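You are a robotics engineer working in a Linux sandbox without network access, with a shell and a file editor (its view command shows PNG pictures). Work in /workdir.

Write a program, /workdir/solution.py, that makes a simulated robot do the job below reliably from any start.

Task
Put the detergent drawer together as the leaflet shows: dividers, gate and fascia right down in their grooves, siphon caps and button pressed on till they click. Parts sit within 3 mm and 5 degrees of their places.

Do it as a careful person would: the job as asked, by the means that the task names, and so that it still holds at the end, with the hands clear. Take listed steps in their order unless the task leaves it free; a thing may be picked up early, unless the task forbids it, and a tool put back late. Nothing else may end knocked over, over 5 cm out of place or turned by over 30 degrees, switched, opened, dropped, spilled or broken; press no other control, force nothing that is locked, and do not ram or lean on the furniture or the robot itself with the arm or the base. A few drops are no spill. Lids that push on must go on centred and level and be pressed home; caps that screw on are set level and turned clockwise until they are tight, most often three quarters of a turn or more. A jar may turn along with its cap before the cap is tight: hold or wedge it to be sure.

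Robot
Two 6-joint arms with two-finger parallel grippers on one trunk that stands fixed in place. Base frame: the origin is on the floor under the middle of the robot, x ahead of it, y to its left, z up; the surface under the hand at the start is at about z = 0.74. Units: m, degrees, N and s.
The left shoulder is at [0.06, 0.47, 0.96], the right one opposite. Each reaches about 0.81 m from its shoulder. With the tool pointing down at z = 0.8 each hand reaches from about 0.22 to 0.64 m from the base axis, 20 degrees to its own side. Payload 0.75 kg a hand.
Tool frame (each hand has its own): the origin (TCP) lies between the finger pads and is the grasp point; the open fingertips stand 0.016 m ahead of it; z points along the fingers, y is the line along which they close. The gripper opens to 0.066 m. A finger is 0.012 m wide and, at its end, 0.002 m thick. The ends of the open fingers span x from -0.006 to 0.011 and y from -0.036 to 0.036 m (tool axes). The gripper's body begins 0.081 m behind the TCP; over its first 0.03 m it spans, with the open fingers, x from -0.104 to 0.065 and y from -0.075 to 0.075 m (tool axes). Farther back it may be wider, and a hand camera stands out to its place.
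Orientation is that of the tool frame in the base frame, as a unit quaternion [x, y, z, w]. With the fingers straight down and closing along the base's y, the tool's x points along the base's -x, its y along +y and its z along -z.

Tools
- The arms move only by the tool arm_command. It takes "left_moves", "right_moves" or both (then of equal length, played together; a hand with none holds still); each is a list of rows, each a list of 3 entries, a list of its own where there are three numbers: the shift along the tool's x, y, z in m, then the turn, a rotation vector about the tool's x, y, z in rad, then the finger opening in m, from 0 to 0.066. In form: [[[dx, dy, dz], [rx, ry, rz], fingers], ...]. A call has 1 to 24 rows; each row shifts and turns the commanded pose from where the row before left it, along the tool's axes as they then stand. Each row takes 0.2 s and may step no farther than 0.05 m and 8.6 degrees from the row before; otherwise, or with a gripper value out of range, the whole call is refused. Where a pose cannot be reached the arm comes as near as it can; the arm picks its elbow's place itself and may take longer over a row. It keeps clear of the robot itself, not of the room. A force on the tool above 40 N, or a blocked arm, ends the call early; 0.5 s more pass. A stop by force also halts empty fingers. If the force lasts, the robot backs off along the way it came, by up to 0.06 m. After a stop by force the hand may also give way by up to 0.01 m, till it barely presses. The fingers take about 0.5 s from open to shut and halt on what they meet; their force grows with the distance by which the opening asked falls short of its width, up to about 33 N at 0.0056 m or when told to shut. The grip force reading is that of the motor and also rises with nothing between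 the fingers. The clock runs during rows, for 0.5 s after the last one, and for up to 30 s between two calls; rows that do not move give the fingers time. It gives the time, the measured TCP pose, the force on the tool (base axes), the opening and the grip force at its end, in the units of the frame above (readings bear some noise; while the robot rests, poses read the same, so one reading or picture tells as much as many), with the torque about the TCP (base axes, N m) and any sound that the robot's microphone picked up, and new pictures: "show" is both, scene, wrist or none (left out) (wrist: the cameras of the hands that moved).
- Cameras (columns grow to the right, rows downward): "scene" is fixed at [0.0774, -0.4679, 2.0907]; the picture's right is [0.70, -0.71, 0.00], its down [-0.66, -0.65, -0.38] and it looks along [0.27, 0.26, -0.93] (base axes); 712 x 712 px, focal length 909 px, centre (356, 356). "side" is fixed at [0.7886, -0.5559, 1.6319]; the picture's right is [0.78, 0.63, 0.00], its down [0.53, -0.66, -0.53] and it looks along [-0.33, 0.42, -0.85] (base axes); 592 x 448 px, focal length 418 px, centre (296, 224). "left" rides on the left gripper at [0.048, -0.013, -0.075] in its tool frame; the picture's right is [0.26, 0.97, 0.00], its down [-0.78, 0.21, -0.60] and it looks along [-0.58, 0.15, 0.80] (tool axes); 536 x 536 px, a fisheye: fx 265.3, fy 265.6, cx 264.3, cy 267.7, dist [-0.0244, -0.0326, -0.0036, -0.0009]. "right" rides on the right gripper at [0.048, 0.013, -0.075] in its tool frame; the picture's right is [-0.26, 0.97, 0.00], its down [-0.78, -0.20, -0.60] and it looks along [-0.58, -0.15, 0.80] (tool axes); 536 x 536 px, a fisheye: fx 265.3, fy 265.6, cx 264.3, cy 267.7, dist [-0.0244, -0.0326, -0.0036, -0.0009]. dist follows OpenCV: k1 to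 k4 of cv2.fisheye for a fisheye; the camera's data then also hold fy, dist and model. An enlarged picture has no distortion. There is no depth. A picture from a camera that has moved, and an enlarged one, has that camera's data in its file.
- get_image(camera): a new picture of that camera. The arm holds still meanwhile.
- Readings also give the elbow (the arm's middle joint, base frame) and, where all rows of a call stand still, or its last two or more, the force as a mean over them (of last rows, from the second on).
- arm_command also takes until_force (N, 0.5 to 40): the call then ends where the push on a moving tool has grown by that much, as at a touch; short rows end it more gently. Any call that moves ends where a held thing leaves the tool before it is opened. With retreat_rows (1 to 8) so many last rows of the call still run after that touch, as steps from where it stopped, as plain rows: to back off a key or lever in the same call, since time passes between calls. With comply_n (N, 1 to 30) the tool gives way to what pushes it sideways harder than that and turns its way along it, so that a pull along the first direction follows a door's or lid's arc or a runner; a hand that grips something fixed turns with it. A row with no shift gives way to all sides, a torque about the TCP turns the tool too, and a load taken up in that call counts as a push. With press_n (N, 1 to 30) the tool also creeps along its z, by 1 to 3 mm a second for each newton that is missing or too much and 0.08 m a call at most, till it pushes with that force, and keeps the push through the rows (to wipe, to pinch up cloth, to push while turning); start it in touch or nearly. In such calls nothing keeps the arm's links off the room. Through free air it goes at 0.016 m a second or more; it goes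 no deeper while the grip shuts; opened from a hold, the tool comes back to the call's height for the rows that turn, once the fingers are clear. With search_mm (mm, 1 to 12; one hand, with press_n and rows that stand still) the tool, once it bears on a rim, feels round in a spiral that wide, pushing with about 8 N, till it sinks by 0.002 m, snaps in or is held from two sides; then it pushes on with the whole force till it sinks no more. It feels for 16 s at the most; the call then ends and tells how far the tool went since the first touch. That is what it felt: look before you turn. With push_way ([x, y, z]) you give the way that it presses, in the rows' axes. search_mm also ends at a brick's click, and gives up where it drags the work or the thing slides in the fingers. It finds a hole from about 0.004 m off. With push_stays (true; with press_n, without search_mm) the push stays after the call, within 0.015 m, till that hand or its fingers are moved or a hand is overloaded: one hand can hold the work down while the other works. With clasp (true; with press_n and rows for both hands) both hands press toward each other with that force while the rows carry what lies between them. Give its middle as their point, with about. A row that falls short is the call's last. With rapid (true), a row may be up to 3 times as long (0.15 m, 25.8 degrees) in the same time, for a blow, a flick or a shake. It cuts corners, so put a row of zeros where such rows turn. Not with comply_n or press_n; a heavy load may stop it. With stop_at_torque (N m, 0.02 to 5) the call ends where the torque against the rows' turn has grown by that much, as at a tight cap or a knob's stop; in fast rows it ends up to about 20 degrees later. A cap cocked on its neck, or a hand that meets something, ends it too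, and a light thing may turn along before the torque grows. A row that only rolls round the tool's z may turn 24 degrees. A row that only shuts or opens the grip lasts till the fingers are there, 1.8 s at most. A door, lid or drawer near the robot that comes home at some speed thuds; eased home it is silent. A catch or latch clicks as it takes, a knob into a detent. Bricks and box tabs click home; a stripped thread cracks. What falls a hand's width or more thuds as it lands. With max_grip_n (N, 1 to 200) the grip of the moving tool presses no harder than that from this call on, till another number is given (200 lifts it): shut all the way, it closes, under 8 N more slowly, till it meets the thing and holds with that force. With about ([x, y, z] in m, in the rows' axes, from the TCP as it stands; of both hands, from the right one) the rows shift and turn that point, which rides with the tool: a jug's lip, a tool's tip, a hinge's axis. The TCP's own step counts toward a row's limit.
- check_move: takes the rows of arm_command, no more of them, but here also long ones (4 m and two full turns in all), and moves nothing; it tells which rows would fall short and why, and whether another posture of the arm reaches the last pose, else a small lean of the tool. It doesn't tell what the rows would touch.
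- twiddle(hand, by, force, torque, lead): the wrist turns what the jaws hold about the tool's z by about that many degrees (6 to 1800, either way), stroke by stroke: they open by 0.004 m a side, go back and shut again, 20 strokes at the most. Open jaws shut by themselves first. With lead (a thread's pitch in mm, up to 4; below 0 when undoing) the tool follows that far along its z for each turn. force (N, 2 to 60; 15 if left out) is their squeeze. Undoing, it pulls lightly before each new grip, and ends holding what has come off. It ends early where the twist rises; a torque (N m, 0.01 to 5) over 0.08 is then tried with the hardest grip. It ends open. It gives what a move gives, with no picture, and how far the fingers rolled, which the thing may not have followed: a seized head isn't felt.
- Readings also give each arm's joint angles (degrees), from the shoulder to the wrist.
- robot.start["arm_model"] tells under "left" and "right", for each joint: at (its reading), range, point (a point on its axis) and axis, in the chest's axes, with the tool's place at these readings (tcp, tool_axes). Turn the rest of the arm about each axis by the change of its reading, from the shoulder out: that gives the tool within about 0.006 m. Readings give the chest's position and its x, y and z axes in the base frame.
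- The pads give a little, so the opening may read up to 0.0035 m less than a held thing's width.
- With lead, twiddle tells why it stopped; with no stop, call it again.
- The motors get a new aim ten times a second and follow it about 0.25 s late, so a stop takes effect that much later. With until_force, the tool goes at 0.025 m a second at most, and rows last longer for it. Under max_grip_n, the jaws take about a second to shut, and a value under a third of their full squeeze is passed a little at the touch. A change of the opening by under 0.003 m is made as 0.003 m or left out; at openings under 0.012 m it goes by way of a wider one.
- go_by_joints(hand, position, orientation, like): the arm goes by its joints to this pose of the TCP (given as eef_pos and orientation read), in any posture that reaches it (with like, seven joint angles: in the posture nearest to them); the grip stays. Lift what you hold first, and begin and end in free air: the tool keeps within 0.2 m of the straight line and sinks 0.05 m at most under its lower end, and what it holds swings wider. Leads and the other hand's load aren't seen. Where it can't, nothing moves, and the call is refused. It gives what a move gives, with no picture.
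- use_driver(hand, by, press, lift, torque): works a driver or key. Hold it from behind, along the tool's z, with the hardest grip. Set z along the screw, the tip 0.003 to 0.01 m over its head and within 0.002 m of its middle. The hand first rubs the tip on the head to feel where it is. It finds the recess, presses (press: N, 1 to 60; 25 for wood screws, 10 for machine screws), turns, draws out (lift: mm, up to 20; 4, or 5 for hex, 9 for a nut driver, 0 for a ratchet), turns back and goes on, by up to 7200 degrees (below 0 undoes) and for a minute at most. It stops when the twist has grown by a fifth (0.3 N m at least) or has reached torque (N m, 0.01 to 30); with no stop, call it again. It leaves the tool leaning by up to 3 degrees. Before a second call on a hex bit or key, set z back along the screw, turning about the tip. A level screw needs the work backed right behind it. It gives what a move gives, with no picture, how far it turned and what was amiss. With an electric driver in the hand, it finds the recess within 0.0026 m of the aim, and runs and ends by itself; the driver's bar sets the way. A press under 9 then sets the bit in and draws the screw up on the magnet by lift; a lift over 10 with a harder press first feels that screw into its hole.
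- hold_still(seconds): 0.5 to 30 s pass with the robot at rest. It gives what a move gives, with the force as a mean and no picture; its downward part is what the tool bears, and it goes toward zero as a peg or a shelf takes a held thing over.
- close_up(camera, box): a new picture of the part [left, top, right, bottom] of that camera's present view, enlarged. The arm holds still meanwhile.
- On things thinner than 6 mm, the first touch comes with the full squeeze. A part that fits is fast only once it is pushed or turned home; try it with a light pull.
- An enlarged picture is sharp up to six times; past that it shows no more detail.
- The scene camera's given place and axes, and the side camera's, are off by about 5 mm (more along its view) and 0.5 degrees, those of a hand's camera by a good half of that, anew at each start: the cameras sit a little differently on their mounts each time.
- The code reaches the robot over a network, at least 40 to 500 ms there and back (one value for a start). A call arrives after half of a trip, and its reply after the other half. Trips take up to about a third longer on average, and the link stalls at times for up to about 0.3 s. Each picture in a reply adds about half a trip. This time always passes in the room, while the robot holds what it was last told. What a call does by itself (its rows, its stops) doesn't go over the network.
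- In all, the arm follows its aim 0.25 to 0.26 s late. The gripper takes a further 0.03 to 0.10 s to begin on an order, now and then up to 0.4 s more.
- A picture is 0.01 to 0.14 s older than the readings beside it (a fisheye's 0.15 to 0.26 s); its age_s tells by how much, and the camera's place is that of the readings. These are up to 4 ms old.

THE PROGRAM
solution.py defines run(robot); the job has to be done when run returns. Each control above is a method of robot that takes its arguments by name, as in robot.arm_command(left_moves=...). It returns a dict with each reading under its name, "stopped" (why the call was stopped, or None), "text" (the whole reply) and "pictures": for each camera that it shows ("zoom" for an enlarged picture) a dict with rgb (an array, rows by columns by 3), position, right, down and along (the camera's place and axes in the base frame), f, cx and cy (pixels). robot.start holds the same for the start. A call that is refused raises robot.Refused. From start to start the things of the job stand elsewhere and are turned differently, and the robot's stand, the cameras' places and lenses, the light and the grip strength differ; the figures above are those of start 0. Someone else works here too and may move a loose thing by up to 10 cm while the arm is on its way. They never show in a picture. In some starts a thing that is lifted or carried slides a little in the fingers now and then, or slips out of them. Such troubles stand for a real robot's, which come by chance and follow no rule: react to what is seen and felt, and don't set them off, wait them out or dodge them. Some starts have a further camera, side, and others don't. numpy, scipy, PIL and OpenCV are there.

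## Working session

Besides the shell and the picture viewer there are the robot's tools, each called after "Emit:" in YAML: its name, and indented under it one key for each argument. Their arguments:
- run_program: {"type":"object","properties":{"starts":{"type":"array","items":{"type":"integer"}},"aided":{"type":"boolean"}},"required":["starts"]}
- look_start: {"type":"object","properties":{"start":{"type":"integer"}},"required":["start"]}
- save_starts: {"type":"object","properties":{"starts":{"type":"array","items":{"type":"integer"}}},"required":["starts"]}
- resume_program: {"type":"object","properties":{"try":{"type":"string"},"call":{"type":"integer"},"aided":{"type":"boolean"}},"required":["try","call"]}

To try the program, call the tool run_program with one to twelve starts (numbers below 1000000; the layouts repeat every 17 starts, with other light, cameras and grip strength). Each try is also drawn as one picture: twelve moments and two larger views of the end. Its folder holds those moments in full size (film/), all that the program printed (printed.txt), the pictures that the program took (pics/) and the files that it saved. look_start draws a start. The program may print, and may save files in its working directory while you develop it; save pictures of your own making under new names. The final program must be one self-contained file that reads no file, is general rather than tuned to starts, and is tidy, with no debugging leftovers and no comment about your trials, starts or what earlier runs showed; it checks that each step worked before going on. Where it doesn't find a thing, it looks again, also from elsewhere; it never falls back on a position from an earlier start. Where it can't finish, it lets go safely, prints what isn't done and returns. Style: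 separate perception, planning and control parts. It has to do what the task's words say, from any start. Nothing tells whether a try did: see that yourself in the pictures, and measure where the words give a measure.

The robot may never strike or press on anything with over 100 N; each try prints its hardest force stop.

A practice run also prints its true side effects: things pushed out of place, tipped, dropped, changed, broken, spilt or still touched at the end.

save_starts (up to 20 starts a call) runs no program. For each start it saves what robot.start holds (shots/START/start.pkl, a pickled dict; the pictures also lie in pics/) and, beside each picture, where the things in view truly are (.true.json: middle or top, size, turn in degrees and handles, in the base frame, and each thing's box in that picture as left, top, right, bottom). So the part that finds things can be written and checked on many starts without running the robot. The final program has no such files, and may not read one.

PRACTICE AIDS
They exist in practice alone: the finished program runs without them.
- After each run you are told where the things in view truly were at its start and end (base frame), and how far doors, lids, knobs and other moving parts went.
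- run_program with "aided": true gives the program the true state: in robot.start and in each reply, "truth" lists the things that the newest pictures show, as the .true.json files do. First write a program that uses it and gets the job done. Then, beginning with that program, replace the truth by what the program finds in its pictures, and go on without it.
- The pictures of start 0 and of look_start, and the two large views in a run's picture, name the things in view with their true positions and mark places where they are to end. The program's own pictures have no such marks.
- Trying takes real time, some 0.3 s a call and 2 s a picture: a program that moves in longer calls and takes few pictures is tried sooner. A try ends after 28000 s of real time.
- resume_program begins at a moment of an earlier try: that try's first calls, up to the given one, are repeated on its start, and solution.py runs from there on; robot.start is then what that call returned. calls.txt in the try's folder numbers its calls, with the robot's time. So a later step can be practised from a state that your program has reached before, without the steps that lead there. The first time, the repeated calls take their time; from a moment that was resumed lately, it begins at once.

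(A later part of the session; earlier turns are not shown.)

View /workdir/view/a.png

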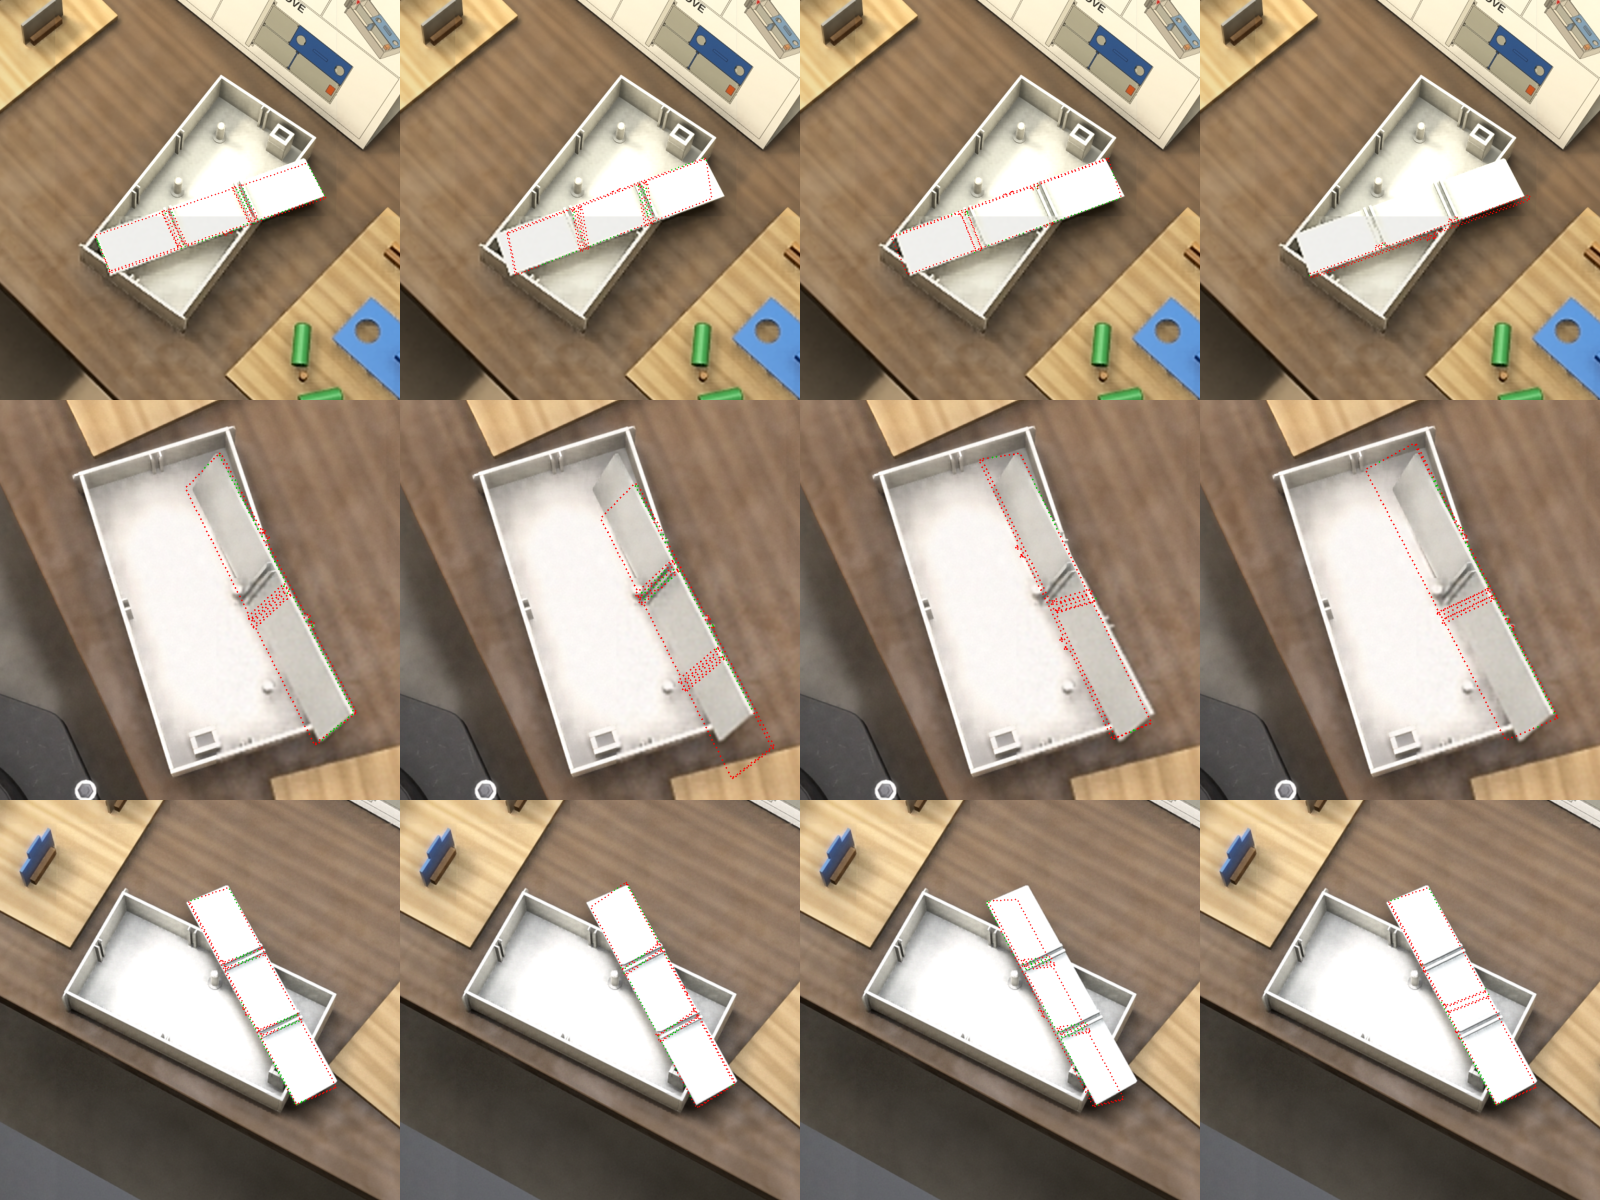

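```bash
cd /workdir && wc -l src/* && cat tools/mk.sh && cat exp/e21.py && cat src/45_survey.py
```

```text
    10 src/00_head.py
    50 src/05_dev.py
   135 src/10_geometry.py
    72 src/20_kinematics.py
   179 src/25_shapes.py
   124 src/27_gripper.py
   407 src/30_edges.py
    64 src/35_calibration.py
   107 src/40_cameras.py
   476 src/45_survey.py
   268 src/47_world.py
   247 src/50_planning.py
   460 src/55_stations.py
   161 src/60_arm.py
   472 src/70_job.py
  3232 total
#!/bin/bash
# dev build: src + experiment
cd /workdir; for f in src/*.py $1; do cat $f; echo; echo; done > solution.py; python3 -c "import ast;ast.parse(open('solution.py').read())"
def run(robot):
    robot=Log(robot);J=Job(robot);J.run()
# ======================================================================================
# Perception: finding the things on the table
# ======================================================================================

class Thing(Body):
    """One of the things of the job, and where it is believed to be."""

    def __init__(self, name, T):
        self.name, self.kind = name, KINDS[name]
        super().__init__(self.kind.solids, Frame(T))
        self.seated, self.may_seat, self.certainty, self.score = False, True, 0.0, 0.0
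        self.grip = self.as_gripped = None

    @property
    def held(self):
        return self.grip is not None

    def between_pads(self, T):
        """A pose in the tool's frame, made square and centred as the shut pads make it."""
        T = turned(T, exp_rot(np.cross(T[:3, :3] @ self.grip[:3, 1], Y)), PADS)
        return shifted(T, -Y * apply(T @ self.grip, PADS)[1])

    def pose(self):
        return self.frame.world()

    def middle(self):
        return apply(self.pose(), self.kind.centre)

    def corners(self):
        return apply(self.pose(), self.kind.corners)

    def attach(self, parent, T):
        self.frame.parent, self.frame.T = parent, T.copy()

    def loosen(self, shift, tilt, lift, turn):
        """Lets fits move it about its middle: mm sideways, degrees of tilt, mm up, degrees round z."""
        self.loosen_about(pose(self.middle()), (shift, shift, lift, tilt, tilt, turn))

    def loosen_about(self, pivot, spread):
        """Lets fits move it, by so many mm and degrees, along and about the axes of a pose."""
        self.frame.expect(np.ones(6))
        R, arm = pivot[:3, :3].T @ self.pose()[:3, :3], apply(inverse(self.pose()), pivot[:3, 3])
        at_pivot = np.block([[R, R @ np.cross(np.eye(3), arm).T], [np.zeros((3, 3)), R]])
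        self.frame.information = at_pivot.T @ np.diag((np.array(spread) * MM_DEG) ** -2.0) @ at_pivot

    def lies(self):
        return self.frame.parent is None and abs(self.pose()[2, 2]) < 0.8

    def sprawls(self):
        """Whether it is a wide part that lies, and so may lie on other things."""
        return self.lies() and self.kind.radius > 0.03 or self.name == "cover" and self.frame.parent is None

    def square_up(self):
        """A round thing that lies is rolled, in the mind only, till its y is level."""
        if self.kind.turns > 4 and self.lies():
            self.frame.T = self.frame.T @ pose(rotation=rot(Z, heading(self.pose()[2, :2])))


def slabs(things):
    """The boards among these things, without the holders on them."""
    return [Body(thing.solids[:1], thing.frame) for thing in things if thing.kind.tone == "wood"]


def ground(supports, points):
    """Height of the table, or of these bodies on it, under each point."""
    eye = np.r_[points[:, :2].mean(0), 100.0]
    rays = unit(points - eye)
    return np.maximum(eye[2] + cast(supports, eye, rays)[0] * rays[:, 2], TABLE)


def come_to_rest(kind, T, supports, bias=0.0):
    """T set down on the table and the supports; it tips if its middle, moved by a bias, is over an edge of theirs.

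    A plate that stands tips only along its length.
    """
    points, middle = apply(T, kind.skin), apply(T, kind.centre) + bias
    floor = ground(supports, points)
    if np.ptp(floor) > MM:
        sunk = np.c_[points[:, :2] - middle[:2], floor - points[:, 2]]
        planes = ConvexHull(sunk, qhull_options="QJ").equations
        planes = planes[(planes[:, 2] > 0.6) & (np.abs(planes[:, :2] @ T[:2, :3] @ kind.thin) < 0.08)]
        if len(planes):
            normal = planes[np.argmin(-planes[:, 3] / planes[:, 2]), :3]
            T = turned(T, exp_rot(np.cross(Z, normal)), middle)
            points = apply(T, kind.skin)
    return shifted(T, Z * (ground(supports, points) - points[:, 2]).max())


class Chart:
    """A view laid flat on the table, with a map of where it shows each tone."""

    LOW, HIGH, CELL = np.array([0.1, -0.75]), np.array([0.95, 0.65]), 0.001
    WOOD = np.float32([1, 0.83, 0.64])

    def __init__(self, view):
        self.view, self.eye = view, view.frame.world()[:3, 3]
        x, y = np.meshgrid(*(np.arange(a, b, self.CELL) for a, b in zip(self.LOW, self.HIGH)), copy=False)
        pixels, self.seen = np.empty(x.shape + (2,), np.float32), np.empty(x.shape, bool)
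        for row in range(len(x)):
            points = np.c_[x[row], y[row], np.full_like(x[row], TABLE + BOARD)]
            pixels[row] = view.project(points)
            self.seen[row] = view.contains(pixels[row]) & (apply(inverse(view.frame.world()), points)[:, 2] > 0.02)
        r, g, b = np.moveaxis(self._balanced(view.sample(pixels) + 6, self.seen & (x > 0.3)), -1, 0)
        warm = self.seen & (b < 0.8 * r) & (g < 0.95 * r) & (b > 0.4 * r)
        wood = self.WOOD[2]
        blue, green = ramp(b / r, 1.2, 1.45), ramp(g / np.maximum(r, b), 1.06, 1.2)
        pale = ramp(b / r / wood, 1.1, 1.25) * (1 - blue) * (1 - green)
        table = self._table(warm & (pale < 0.5), x, y)
        light = np.log(g / np.median(g[table]))
        self.light = light
        maps = {"blue": blue, "green": green, "orange": ramp(r / g, 1.35, 1.65) * ramp(r / b * wood, 1.7, 2.1),
                "white": pale * ramp(light, -0.6, 0.1), "grey": pale * (1 - ramp(light, 0.5, 0.8)),
                "yellow": ramp(g / b * wood, 1.4, 1.7) * ramp(g / r, 0.7, 0.75)}
        for tone, values in maps.items():
            values *= table if tone in ("white", "grey") else self.seen
        self.maps = {**maps, "any": np.maximum(maps["white"], maps["blue"])}

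    def _balanced(self, colours, region):
        """Takes out the camera's colour cast, by the table's colour."""
        shares = colours[region][::20] / colours[region][::20, :1]
        shares = shares[(shares[:, 1] < 1) & (shares[:, 2] < 0.93 * shares[:, 1])]
        return colours * (np.clip(self.WOOD / np.median(shares, 0), 0.78, 1.25) if len(shares) else 1)

    def _table(self, wooden, x, y):
        """The cells of the table top; notes the line x = edge[0] + edge[1] * y of its near edge."""
        wooden = cv2.morphologyEx(wooden.astype(np.uint8), cv2.MORPH_OPEN, np.ones((15, 15), np.uint8))
        outlines = cv2.findContours(wooden, cv2.RETR_EXTERNAL, cv2.CHAIN_APPROX_SIMPLE)[0]
        self.edge = np.array([self.LOW[0], 0.0])
        if not outlines:
            return self.seen
        outline = max(outlines, key=cv2.contourArea)
        table = cv2.drawContours(np.zeros(wooden.shape, np.uint8), [outline], 0, 1, -1)
        rows = np.flatnonzero(table.any(1))[::10]
        line = stats.siegelslopes(x[rows, table[rows].argmax(1)], y[rows, 0])
        if abs(line.slope) < 0.1:
            self.edge = np.array([line.intercept, line.slope])
        cv2.fillConvexPoly(table, cv2.convexHull(outline), 1)
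        return (table > 0) & self.seen & (x > self.edge[0] + self.edge[1] * y + 0.004)

    def cells(self, points):
        """Where points show on the chart, as column and row."""
        share = (TABLE + BOARD - self.eye[2]) / np.minimum(points[:, 2:] - self.eye[2], -0.02)
        return (self.eye[:2] + share * (points[:, :2] - self.eye[:2]) - self.LOW) / self.CELL

    def point(self, cell, height):
        flat = np.r_[self.LOW + np.asarray(cell) * self.CELL, TABLE + BOARD]
        return self.eye + (flat - self.eye) * (height - self.eye[2]) / (flat[2] - self.eye[2])

    def strike_out(self, body, margin=4, tones=None):
        corners = apply(body.frame.world(), np.concatenate([solid.corners for solid in body.solids]))
        hull = cv2.convexHull(np.round(self.cells(corners)).astype(np.int32))
        for values in map(self.maps.get, tones or self.maps):
            cv2.fillConvexPoly(values, hull, 0.0)
            cv2.polylines(values, [hull], True, 0.0, 2 * margin)

    def blobs(self, tone, least, count=4):
        """The cells of the largest patches of a tone."""
        mask = cv2.morphologyEx((self.maps[tone] > 0.5).astype(np.uint8), cv2.MORPH_CLOSE, np.ones((5, 5), np.uint8))
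        _, labels, sizes, _ = cv2.connectedComponentsWithStats(mask)
        order = 1 + np.argsort(-sizes[1:, cv2.CC_STAT_AREA])[:count]
        return [np.argwhere(labels == k)[:, ::-1] for k in order if sizes[k, cv2.CC_STAT_AREA] >= least]

    def cloth(self):
        """A body that surely holds the yellow cloth, if there is one."""
        for cells in self.blobs("yellow", 8000, 1):
            outline = cv2.approxPolyDP(cv2.convexHull(cells.astype(np.int32)), 4, True)[:, 0]
            rim = [self.point(cell, TABLE + 0.015) for cell in outline]
            middle = np.mean(rim, 0)
            corners = [p + Z * h for p in rim for h in (-0.015, 0.02)] + [(p + middle) / 2 + Z * 0.07 for p in rim]
            return Body([Solid(np.array(corners) / MM, "other")], Frame(np.eye(4)))

    def board_guesses(self, kind, count):
        """Flat poses at which the board's outline runs along a step up in brightness."""
        step = 3
        light = cv2.resize(self.light, None, fx=1 / step, fy=1 / step, interpolation=cv2.INTER_AREA)
        side = int(norm(light.shape))
        a, b = np.round(kind.corners.max(0)[:2] / self.CELL / step).astype(int)
        found = []
        for yaw in np.arange(0, 180, 1.5):
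            warp = cv2.getRotationMatrix2D((light.shape[1] / 2, light.shape[0] / 2), yaw, 1)
            warp[:, 2] += (side - np.array(light.shape[::-1])) / 2
            upright = cv2.warpAffine(light, warp, (side, side))
            quality = 0
            for axis, half, length in ((1, a, (1, 2 * b)), (0, b, (2 * a, 1))):
                rise = np.roll(upright, -1, axis) - np.roll(upright, 1, axis)
                for sense in (1, -1):
                    quality = quality + np.roll(cv2.blur(np.clip(sense * rise / 0.25, -0.3, 1), length), sense * half, axis)
            for _ in range(2):
                _, best, _, at = cv2.minMaxLoc(quality)
                cv2.circle(quality, at, int(a), 0.0, -1)
                cell = cv2.invertAffineTransform(warp) @ np.r_[at, 1] * step + (step - 1) / 2
                found.append((best / 4, flat_pose(*self.point(cell, TABLE + BOARD)[:2], TABLE, yaw)))
        return self._distinct(kind, sorted(found, key=lambda guess: -guess[0]), count)

    def leaflet_guesses(self):
        """Poses that put the leaflet's foot on a side of the largest white patch."""
        found = []
        for cells in self.blobs("white", 20000, 1):
            hull = cv2.approxPolyDP(cv2.convexHull(cells.astype(np.int32)), 6, True)[:, 0]
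            hull = np.array([self.point(cell, TABLE) for cell in hull])
            for a, b in zip(hull, np.roll(hull, -1, 0)):
                inward = unit(np.cross(Z, b - a))
                inward *= np.sign(inward @ (hull.mean(0) - a))
                if norm(b - a) > 0.15 and inward[0] > 0.5:
                    for foot in (a + 0.21 * unit(b - a), b - 0.21 * unit(b - a)):
                        found.append(pose(foot + 0.096 * inward, np.c_[np.cross(inward, Z), inward, Z]))
        return found

    def guesses(self, kind, boards, count):
        """Resting poses whose outline best matches the map of the thing's tone."""
        step = 1 if kind.radius < 0.05 else 2
        values = cv2.resize(self.maps[kind.tone], None, fx=1 / step, fy=1 / step, interpolation=cv2.INTER_AREA)
        half = int(1.25 * kind.radius / self.CELL / step) + 6
        values = cv2.copyMakeBorder(values, 2 * half, 2 * half, 2 * half, 2 * half, cv2.BORDER_CONSTANT)
        found = []
        for cells in self.blobs(kind.tone, 1500 * kind.radius):
            low, high = cells.min(0) // step, cells.max(0) // step + 1
            window = values[low[1] + half:high[1] + 3 * half, low[0] + half:high[0] + 3 * half]
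            spot = self.point(cells.mean(0), TABLE + BOARD)
            floor = ground(boards, spot[None])[0]
            for rest in kind.rests:
                span = 360 / (kind.turns if rest[2, 2] > 0.5 else 1)
                for yaw in np.arange(0, span, min(0.25 / kind.radius, 10)):
                    T = kind.resting(rot(Z, yaw) @ rest, *spot[:2], floor)
                    middle = apply(T, kind.centre)
                    template = self._template(kind, T, self.cells(middle[None])[0], step, half)
                    _, best, _, at = cv2.minMaxLoc(cv2.matchTemplate(window, template, cv2.TM_CCORR))
                    there = self.point((low + at) * step + (step - 1) / 2, middle[2])
                    found.append((best, shifted(T, there - middle)))
        return self._distinct(kind, sorted(found, key=lambda guess: -guess[0]), count)

    def _laid_flat(self, points, along):
        """The cells at which points on edges show, and which of eight ways across the edge each one is."""
        cells = self.cells(points)
        x, y = (self.cells(points + MM * along) - cells).T
        return cells, np.round(np.arctan2(x, -y) * 8 / np.pi).astype(int) % 8

    def _strange_edges(self, known, middle, half, step):
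        """Maps round a cell, one for each of eight ways, of the edges that the known things do not account for."""
        def around(values):
            warp = np.c_[np.eye(2), half * step + step // 2 - middle]
            return cv2.warpAffine(np.float32(values), warp, ((2 * half + 1) * step,) * 2)

        maps = edge_maps(around(self.light)[..., None], 0.05) * cv2.dilate(around(self.maps["any"]), np.ones((7, 7)))
        for edges in lay_out([self.view], known, (), 3, 0):
            T = edges.body.frame.world()
            cells, ways = self._laid_flat(apply(T, edges.points), edges.along @ T[:3, :3].T)
            for cell, way, near in zip(np.tile(cells - middle + half * step + step // 2, (3, 1)), np.tile(ways, 3), np.repeat((-1, 0, 1), len(ways))):
                cv2.circle(maps[(way + near) % 8], np.round(cell).astype(int).tolist(), 2, 0.0, -1)
        maps = ndimage.maximum_filter(maps, (1, step, step))[:, step // 2::step, step // 2::step]
        return ndimage.gaussian_filter(maps, (0, 0.7, 0.7))

    def stray_guesses(self, name, known, count):
        """Poses on the drawer, or leaning in it, at which a wide part's edges run along strange ones."""
        kind, drawer, step, span = KINDS[name], known[0], 3, 45
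        spot, half = drawer.middle() + 0.02 * Z, span + int(kind.radius / self.CELL / step) + 12
        middle = self.cells(spot[None])[0]
        maps = self._strange_edges([thing for thing in known if not thing.held], middle, half, step) - 0.15
        lengthwise, found = rot(Z, -heading(kind.long)), []
        for sector, pitch, roll in itertools.product(range(0, 180, 30), (0, -12, 12), range(0, 360, 15)):
            R = rot(Z, sector) @ rot(Y, pitch) @ rot(X, roll) @ lengthwise
            T = pose(spot - R @ kind.centre, R)
            edges = Edges(self.view, Thing(name, T), (), 0.007 * self.view.f / norm(spot - self.eye), 4)
            for yaw in np.arange(-13.5, 15, 3) if len(edges.points) else ():
                P = turned(T, rot(Z, yaw), spot)
                cells, ways = self._laid_flat(apply(P, edges.points), edges.along @ P[:3, :3].T)
                corners = np.clip(np.round((cells - middle) / step).astype(int) + half - span, 0, 2 * (half - span))
                total = sum(weight * maps[way, y:y + 2 * span + 1, x:x + 2 * span + 1]
                            for (x, y), way, weight in zip(corners, ways, np.float32(edges.weight)))
                _, best, _, at = cv2.minMaxLoc(total)
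                found.append((best, shifted(P, self.point(middle + (np.array(at) - span) * step, spot[2]) - spot)))
        found.sort(key=lambda guess: -guess[0])
        note("strays", name, np.array([q for q, _ in found[:200:20]]))  #DEV
        return self._distinct(kind, found, count)

    def _template(self, kind, T, centre, step, half):
        """Rewards the tone within the thing's outline, most on its top, and none of it around."""
        whole, top = np.zeros((2, 2 * half + 1, 2 * half + 1), np.uint8)
        summit = apply(T, kind.corners)[:, 2].max()
        for solid in kind.solids:
            corners = apply(T, solid.corners)
            for mask, points in ((whole, corners), (top, corners[corners[:, 2] > summit - 0.013])):
                if len(points):
                    cells = (self.cells(points) - centre) / step + half
                    cv2.fillConvexPoly(mask, cv2.convexHull(np.round(cells * 8).astype(np.int32)), 1, shift=3)
        around = cv2.dilate(whole, np.ones((7, 7), np.uint8)) - whole
        return sum(weight * mask / max(mask.sum(), 1)
                   for weight, mask in ((0.5, whole), (0.5, top), (-1.0, around))).astype(np.float32)

    @staticmethod
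    def _distinct(kind, ranked, count):
        kept = []
        for quality, T in ranked:
            if len(kept) == count or quality < max(0.12, 0.6 * ranked[0][0]):
                break
            if all(gap(T, other)[1] > 25 or gap(T, other)[0] > 0.6 * kind.radius for other in kept):
                kept.append(T)
        return kept


def orange_patch(view, button, others):
    """Rays on a grid round the button, which of them show orange, and which are believed to meet the button.

    Under glare the patch is only a little redder than a board.
    """
    eye, spots = view.frame.world()[:3, 3], np.linspace(-1.7, 1.7, 45) * button.kind.radius
    grid = np.array(box(spots, spots, (0,)))[:, :2] * view.f / norm(button.middle() - eye)
    pixels = view.project(button.middle()) + grid
    pixels = pixels[view.contains(pixels)]
    if not len(pixels):
        return np.empty((0, 3)), np.empty(0, bool), np.empty(0, bool)
    rays = view.rays(pixels)
    _, tones, _, owner, _ = cast([button, *others, *view.blockers], eye, rays)
    colours, orange = view.sample(pixels), np.full(len(pixels), TONE["orange"])
    redness, on_board = colours[:, 0] / (colours[:, 1] + 1), tones == TONE["wood"]
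    redder = redness > 1.045 * (np.median(redness[on_board]) if on_board.sum() > 50 else 1)
    return rays, redder & (tone_match(orange, colours) > 0.4), owner == 0


def likeness(view, button, others):
    """How well the button's outline matches the orange patch: shared area over joint area."""
    _, patch, outline = orange_patch(view, button, others)
    return (patch & outline).sum() / max((patch | outline).sum(), 1)


def on_patch(view, button, guesses, others):
    """The guesses, slid so that the button's outline is centred on the orange patch; those that this moves."""
    moved = []
    for T in guesses:
        button.frame.T = T
        rays, patch, outline = orange_patch(view, button, others)
        if min(patch.sum(), outline.sum()) > 20:
            drop = button.middle()[2] - view.frame.world()[2, 3]
            seen, believed = (ray * drop / min(ray[2], -0.1) for ray in (rays[patch].mean(0), rays[outline].mean(0)))
            moved += [shifted(T, seen - believed)] * bool(norm(seen - believed) > 0.0015)
    return moved


def best_fit(view, thing, guesses, others, reach=0.006, riders=()):
    """Tries the thing at each guess and leaves it at the best; tells that one's score."""
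    best, bodies = (-np.inf, 0.0, thing.frame.T), [thing, *riders]
    for T in guesses + (on_patch(view, thing, guesses, others) if thing.name == "button" else []):
        thing.frame.T = T
        if thing.name in FURNITURE:
            thing.loosen(15, 0.05, 0.05, 5)
        else:
            thing.loosen(*((8, 6, 2, 8) if thing.sprawls() else (8, 3, 1, 8)))
        outcome = fit([view], bodies, [thing.frame], others, max(reach, 0.006 * thing.sprawls()))
        merit = sum(map(outcome.merit, bodies))
        if thing.name == "button":
            merit += 40 * likeness(view, thing, others) - 3 * wobbles(thing, others)
        elif wobbles(thing, others):
            merit -= 0.25 * outcome.amount(thing)
        if merit > best[0] + 0.5:
            best = (merit, outcome.score(thing), thing.frame.T)
    thing.frame.T = best[2]
    return best[1]


def holders(name, things):
    """The poses in which the boards can keep such a part standing."""
    board, places = HOLDERS.get(name, (None, ()))
    return [thing.pose() @ flat_pose(*np.array(place) * MM, 90) for thing in things if thing.name == board for place in places]


def wobbles(thing, others):
    """Whether a part that cannot stand by itself does so outside the holders."""
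    apart = [norm((T - thing.pose())[:2, 3]) for T in holders(thing.name, others)]
    return thing.name in HOLDERS and not thing.lies() and min(apart, default=1) > 0.015


def rivals(thing, others, eye):
    """Poses of a loose part that look much like its present one: level or tipped, end for end, rolled over."""
    kind, T, middle = thing.kind, thing.pose(), thing.middle()
    pivot = middle if thing.lies() else apply(T, kind.top)
    poses = [T] if thing.certainty > 0.01 else [T, turned(T, rot(Z, 180), pivot)]
    supports = [slabs(others)]
    if thing.name == "button":
        poses += [turned(T, rot(Z, yaw) @ rest @ T[:3, :3].T, middle) for rest in kind.rests for yaw in range(0, 360, 24)]
    if thing.sprawls():
        poses += [turned(P, rot(P[:3, 2], 180), middle) for P in poses]
        supports.insert(0, [other for other in others if other is not thing and not other.held and other.name != "leaflet"])
    found = []
    for under, P, bias in itertools.product(supports, poses, 0.3 * kind.radius * np.array([0 * X, X, -X, Y, -Y])):
        P = come_to_rest(kind, turned(P, level(P), middle), under, bias)
        rise = apply(P, kind.centre)[2] - middle[2]
        P = shifted(P, (middle - eye) * (1, 1, 0) * rise / (middle - eye)[2])
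        found += [P] * all((np.array(gap(P @ twin, other)) > (0.007, 8)).any() for other in found for twin in kind.twins)
    return found


def evenness(view, T, height):
    """The darkest of a cap's end face as a share of its brightest; None if the view hides it."""
    scale = view.f / norm(apply(T, Z * height * MM) - view.frame.world()[:3, 3])
    shifts = np.array(box(*[np.linspace(-1.5, 1.5, 13)] * 2, (0,)))[:, None, :2] * MM * scale
    face = np.array(lathe([(radius, height) for radius in (1.5, 3, 4, 4.6, 5.2, 5.8)])) * MM
    pixels = view.project(apply(T, face)) + shifts
    colours = view.sample(pixels)
    green = (tone_match(np.full(len(colours), TONE["green"]), colours[:, -24:]).mean(1) > 0.75) & view.contains(pixels).all(1)
    dark, bright = np.percentile(colours[..., 1] + 1, (8, 92), axis=1)
    return (dark / bright)[green].max() if green.sum() > 20 else None


def tell_ends(view, cap, outcome):
    """Weighs which end of a loose cap is the open one, if the view shows the face of either."""
    T, eye = cap.pose(), view.frame.world()[:3, 3]
    holed, whole = (0.58, 0.82) if cap.lies() else (0.25, 0.55)
    for height, outward in ((0, -1), (40, 1)):
        sight = eye - apply(T, Z * height * MM)
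        facing = outward * unit(sight) @ T[:3, 2]
        weight = ramp(facing, 0.3, 0.5) * ramp(facing * view.f / norm(sight) * MM, 0, 2) ** 2
        outlined = outcome.score(cap, lambda edges: edges.outline * (np.abs(edges.points[:, 2] - height * MM) < 0.002)
                                 * (norm(edges.points[:, :2], axis=1) > 0.006))
        ratio = evenness(view, T, height) if weight > 0.5 * cap.certainty and outlined > 0.3 else None
        if ratio is not None:
            cap.certainty += outward * (2 * ramp(ratio, holed, whole) - 1) * weight
            note("cap end", height, round(ratio, 2), round(facing, 2), round(outlined, 2), round(weight, 2), round(cap.certainty, 2))  #DEV
    if cap.certainty < 0:
        cap.frame.T, cap.certainty = cap.frame.T @ END_FOR_END, -cap.certainty
        if cap.held:
            cap.grip, cap.as_gripped, cap.may_seat = END_FOR_END @ cap.grip, cap.as_gripped @ END_FOR_END, False
        cap.square_up()


def find(name, view, chart, known, before):
    """The thing of that name which the view shows beside the known ones, or None; it may be where it was before."""
    kind, boards = KINDS[name], slabs(known)
    if name == "leaflet":
        guesses = chart.leaflet_guesses()
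    elif kind.tone == "wood":
        guesses = chart.board_guesses(kind, 3)
    elif name == "drawer":
        guesses = [shifted(T, Z * (TABLE - T[2, 3])) for T in chart.guesses(kind, boards, 4)]
    else:
        guesses = [come_to_rest(kind, T, boards) for T in chart.guesses(kind, boards, 4)]
    if name in ("short divider", "gate"):
        guesses += holders(name, known)
    guesses += [thing.pose() for thing in before if thing.name == name]
    guesses = [T for T in guesses if all(norm(apply(T, kind.centre) - t.middle()) > 0.3 * kind.radius
                                         for t in known if t.kind.tone != "wood" or kind.tone == "wood")]
    if not guesses:
        return None
    thing = Thing(name, guesses[0])
    best_fit(view, thing, guesses, known, 0.012 if name in FURNITURE else 0.005)
    T, middle = thing.pose(), thing.middle()
    turns = (0, 90, 180, 270) if kind.tone == "wood" else (0,) if name == "leaflet" else (0, 180)
    twins = [turned(T, rot(Z, turn), middle) for turn in turns]
    if name not in FURNITURE:
        twins = [T] + rivals(thing, known, chart.eye)
    thing.score = best_fit(view, thing, twins, known, 0.012 if kind.tone == "wood" else 0.004)
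    note("find", name, round(thing.score, 2))  #DEV
    return thing if thing.score > (0.1 if name in FURNITURE[1:] else 0.27) else None


def find_all(names, view, chart, known, before=()):
    """Adds what it finds to the known things; of rivals for a place the clearer one gets it."""
    for _, group in itertools.groupby(names, lambda name: KINDS[name].tone):
        wanted = list(group)
        while wanted:
            found = [find(name, view, chart, known, before) for name in dict.fromkeys(wanted)]
            wanted = [name for name in wanted if any(thing and thing.name == name for thing in found)]
            fresh = []
            for thing in sorted(filter(None, found), key=lambda thing: -thing.score):
                if all(norm(thing.middle() - t.middle()) > thing.kind.radius + t.kind.radius for t in fresh):
                    fresh.append(thing)
                    wanted.remove(thing.name)
                    if thing.kind.tone != "wood":
                        chart.strike_out(thing, 15 if thing.name == "leaflet" else 4)
            known += fresh


def level(T):
    """The smallest turn that makes one of T's axes upright."""
    axis = T[:3, np.argmax(np.abs(T[2, :3]))]
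    across = np.cross(axis * np.sign(axis[2]), Z)
    return exp_rot(unit(across) * np.arcsin(min(norm(across), 1.0)))
```

```bash
cd /workdir && cat exp/stray.py && cat exp/drop2.py && cat exp/drop1.py && cat exp/e40.py
```

```text
"""stray.py RUN:call:name ... : draws the stray guesses"""
import sys,time;sys.path.insert(0,'tools')
from dev import *
G=load_src();globals().update(G)
ims=[]
for a in sys.argv[1:]:
    run,call,name=a.split(':');call=int(call)
    J,ex=state(G,run,call);w=J.world
    for arm in J.arms:
        if arm.holds: arm.holds.grip=None;arm.holds=None
    R=Replay('runs/'+run,call);w.camera.robot=R
    v=w.camera.view(w.REGION,3);chart=Chart(v);known=w._find_drawer(v,chart);find_all(FURNITURE[1:],v,chart,known,w.things)
    G['note']=lambda *a:print('     ',*a)
    t0=time.time();gs=chart.stray_guesses(name,known,8);print(a,len(gs),round(time.time()-t0))
    for T in gs[:4]:
        t=Thing(name,T);print('   ',t.middle().round(3),T[2,:3].round(2),round(heading(T[:3,:3]@t.kind.long)))
        im=draw(v,lay_out([v],[t],[],7,0.001));c=v.project(w.drawer.middle()).astype(int);h=int(0.19*v.f/1.35)
        ims.append(cv2.resize(np.clip(im[max(c[1]-h,0):c[1]+h,max(c[0]-h,0):c[0]+h],0,255).astype(np.uint8),(400,400),interpolation=cv2.INTER_AREA))
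    ims+=[np.zeros((400,400,3),np.uint8)]*(-len(ims)%4)
    G['note']=lambda *a:0
cv2.imwrite('view/a.png',np.vstack([np.hstack(ims[i:i+4]) for i in range(0,len(ims),4)]))
"""re-survey offline after a trouble checkpoint; draws it: drop2.py RUN:call[:zoom] ..."""
import sys,time;sys.path.insert(0,'tools')
from dev import *
G=load_src();globals().update(G)
def desc(t):
    T=t.pose();return '%s mid %s up %s yaw %.0f score %.2f'%(t.name,t.middle().round(3),T[2,:3].round(2),heading(T[:3,1]),t.score)
ims=[];W=int(os.environ.get('W',1000))
for a in sys.argv[1:]:
    run,call,*z=a.split(':');call=int(call)
    J,ex=state(G,run,call);w=J.world
    for arm in J.arms:
        if arm.holds: arm.holds.grip=None;arm.holds=None
    w.__dict__.setdefault('phantoms',[])
    R=Replay('runs/'+run,call);w.camera.robot=R
    views=[];v0=w.camera.view
    def view(*a): views.append(v0(*a));return views[-1]
    w.camera.view=view
    if os.environ.get('V'): G['note']=lambda *a:print('     ',*a)
    t0=time.time();w.survey([s.name for s in J.steps],*map(int,z));print(a,'survey',round(time.time()-t0))
    for t in w.things:
        if not t.seated and (t.name in ('leaflet','fascia','long divider','drawer') or os.environ.get('A')): print('  ',desc(t))
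    v=views[0];im=draw(v,lay_out([v],w.things,[],7,0.001))
    px=np.vstack([v.project(t.corners()) for t in w.things if t.name!='leaflet']);lo=np.maximum(px.min(0)-60,0).astype(int);hi=(px.max(0)+60).astype(int)
    im=im[lo[1]:hi[1],lo[0]:hi[0]];k=W/im.shape[1];ims.append(cv2.resize(im,(W,int(im.shape[0]*k)),interpolation=cv2.INTER_AREA))
cv2.imwrite('view/a.png',np.vstack(ims))
"""re-survey offline after a trouble checkpoint, then plan: drop1.py RUN:call ..."""
import sys,time;sys.path.insert(0,'tools')
from dev import *
G=load_src();globals().update(G)
def desc(t):
    T=t.pose();return '%s mid %s up %s yaw %.0f score %.2f'%(t.name,t.middle().round(3),T[2,:3].round(2),heading(T[:3,1]),t.score)
for a in sys.argv[1:]:
    run,call=a.split(':');call=int(call)
    J,ex=state(G,run,call);w=J.world
    for arm in J.arms:
        if arm.holds: arm.holds.grip=None;arm.holds=None
        arm.snags=[]
    R=Replay('runs/'+run,call);w.camera.robot=R
    t0=time.time();w.survey([s.name for s in J.steps]);print(a,'survey',round(time.time()-t0))
    step=[s for s in J.steps if not s.done][0]
    for t in w.loose(step.name): print('  ',desc(t))
    done=[]
    try:
        while len(done)<10:
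            what,plan=plan_next(w,J.arms,J.steps,step,done);done.append(what);t=plan.thing
            print('  ',what,t.name,plan.arm.side,round(plan.quality,1),'lean',lean(t.pose()@plan.grip).round(),lean(plan.goal@plan.grip).round(),plan.goal[:3,3],plan.goal[2,:3].round(1))
            if what=='slide': t.frame.T=plan.goal
            elif what!='seat': t.attach(None,plan.goal)
            else: break
    except Trouble as e: print('  FAIL',e)
class Dropper(Job):
    def insert(self, step, plan):
        if self.drops.get(step.name, 0) > 0:
            self.drops[step.name] -= 1
            arm = plan.arm
            entry = Entry(step, plan, self.world.drawer)
            step.goal = entry.goal
            way = plan_way(arm, entry.tool_aloft(), Relief(self.world.obstacles()))
            n = int(max(0, self.rng.uniform(-0.3, 1)) * len(way))
            if n: arm.follow(way[:n], ease=False, exact=False)
            note("DROP", step.name, n, len(way), plan.thing.middle())
            arm.grip(arm.held_width + 0.012)
            raise Trouble("DROP %s %d/%d" % (step.name, n, len(way)))
        Job.insert(self, step, plan)
    def carry_on(self):
        for step in self.steps:
            if step.name in self.skip: continue
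            if not step.done and not self.persist(lambda: self.carry_out(step), 9):
                print("GAVE UP", step.name)
                self.persist(self.put_away, 2)
                if step.name == "long divider": self.skip += ("short divider", "gate")
        self.persist(self.put_away, 3)
        self.persist(self.start_afresh, 2)
def run(robot):
    robot=Log(robot);J=Dropper(robot);J.rng=np.random.default_rng(int(robot.start['pictures']['scene']['rgb'].sum())%1000)
    J.drops={"long divider":2,"fascia":3};J.skip=("cap","cover","button")
    J.run()
```

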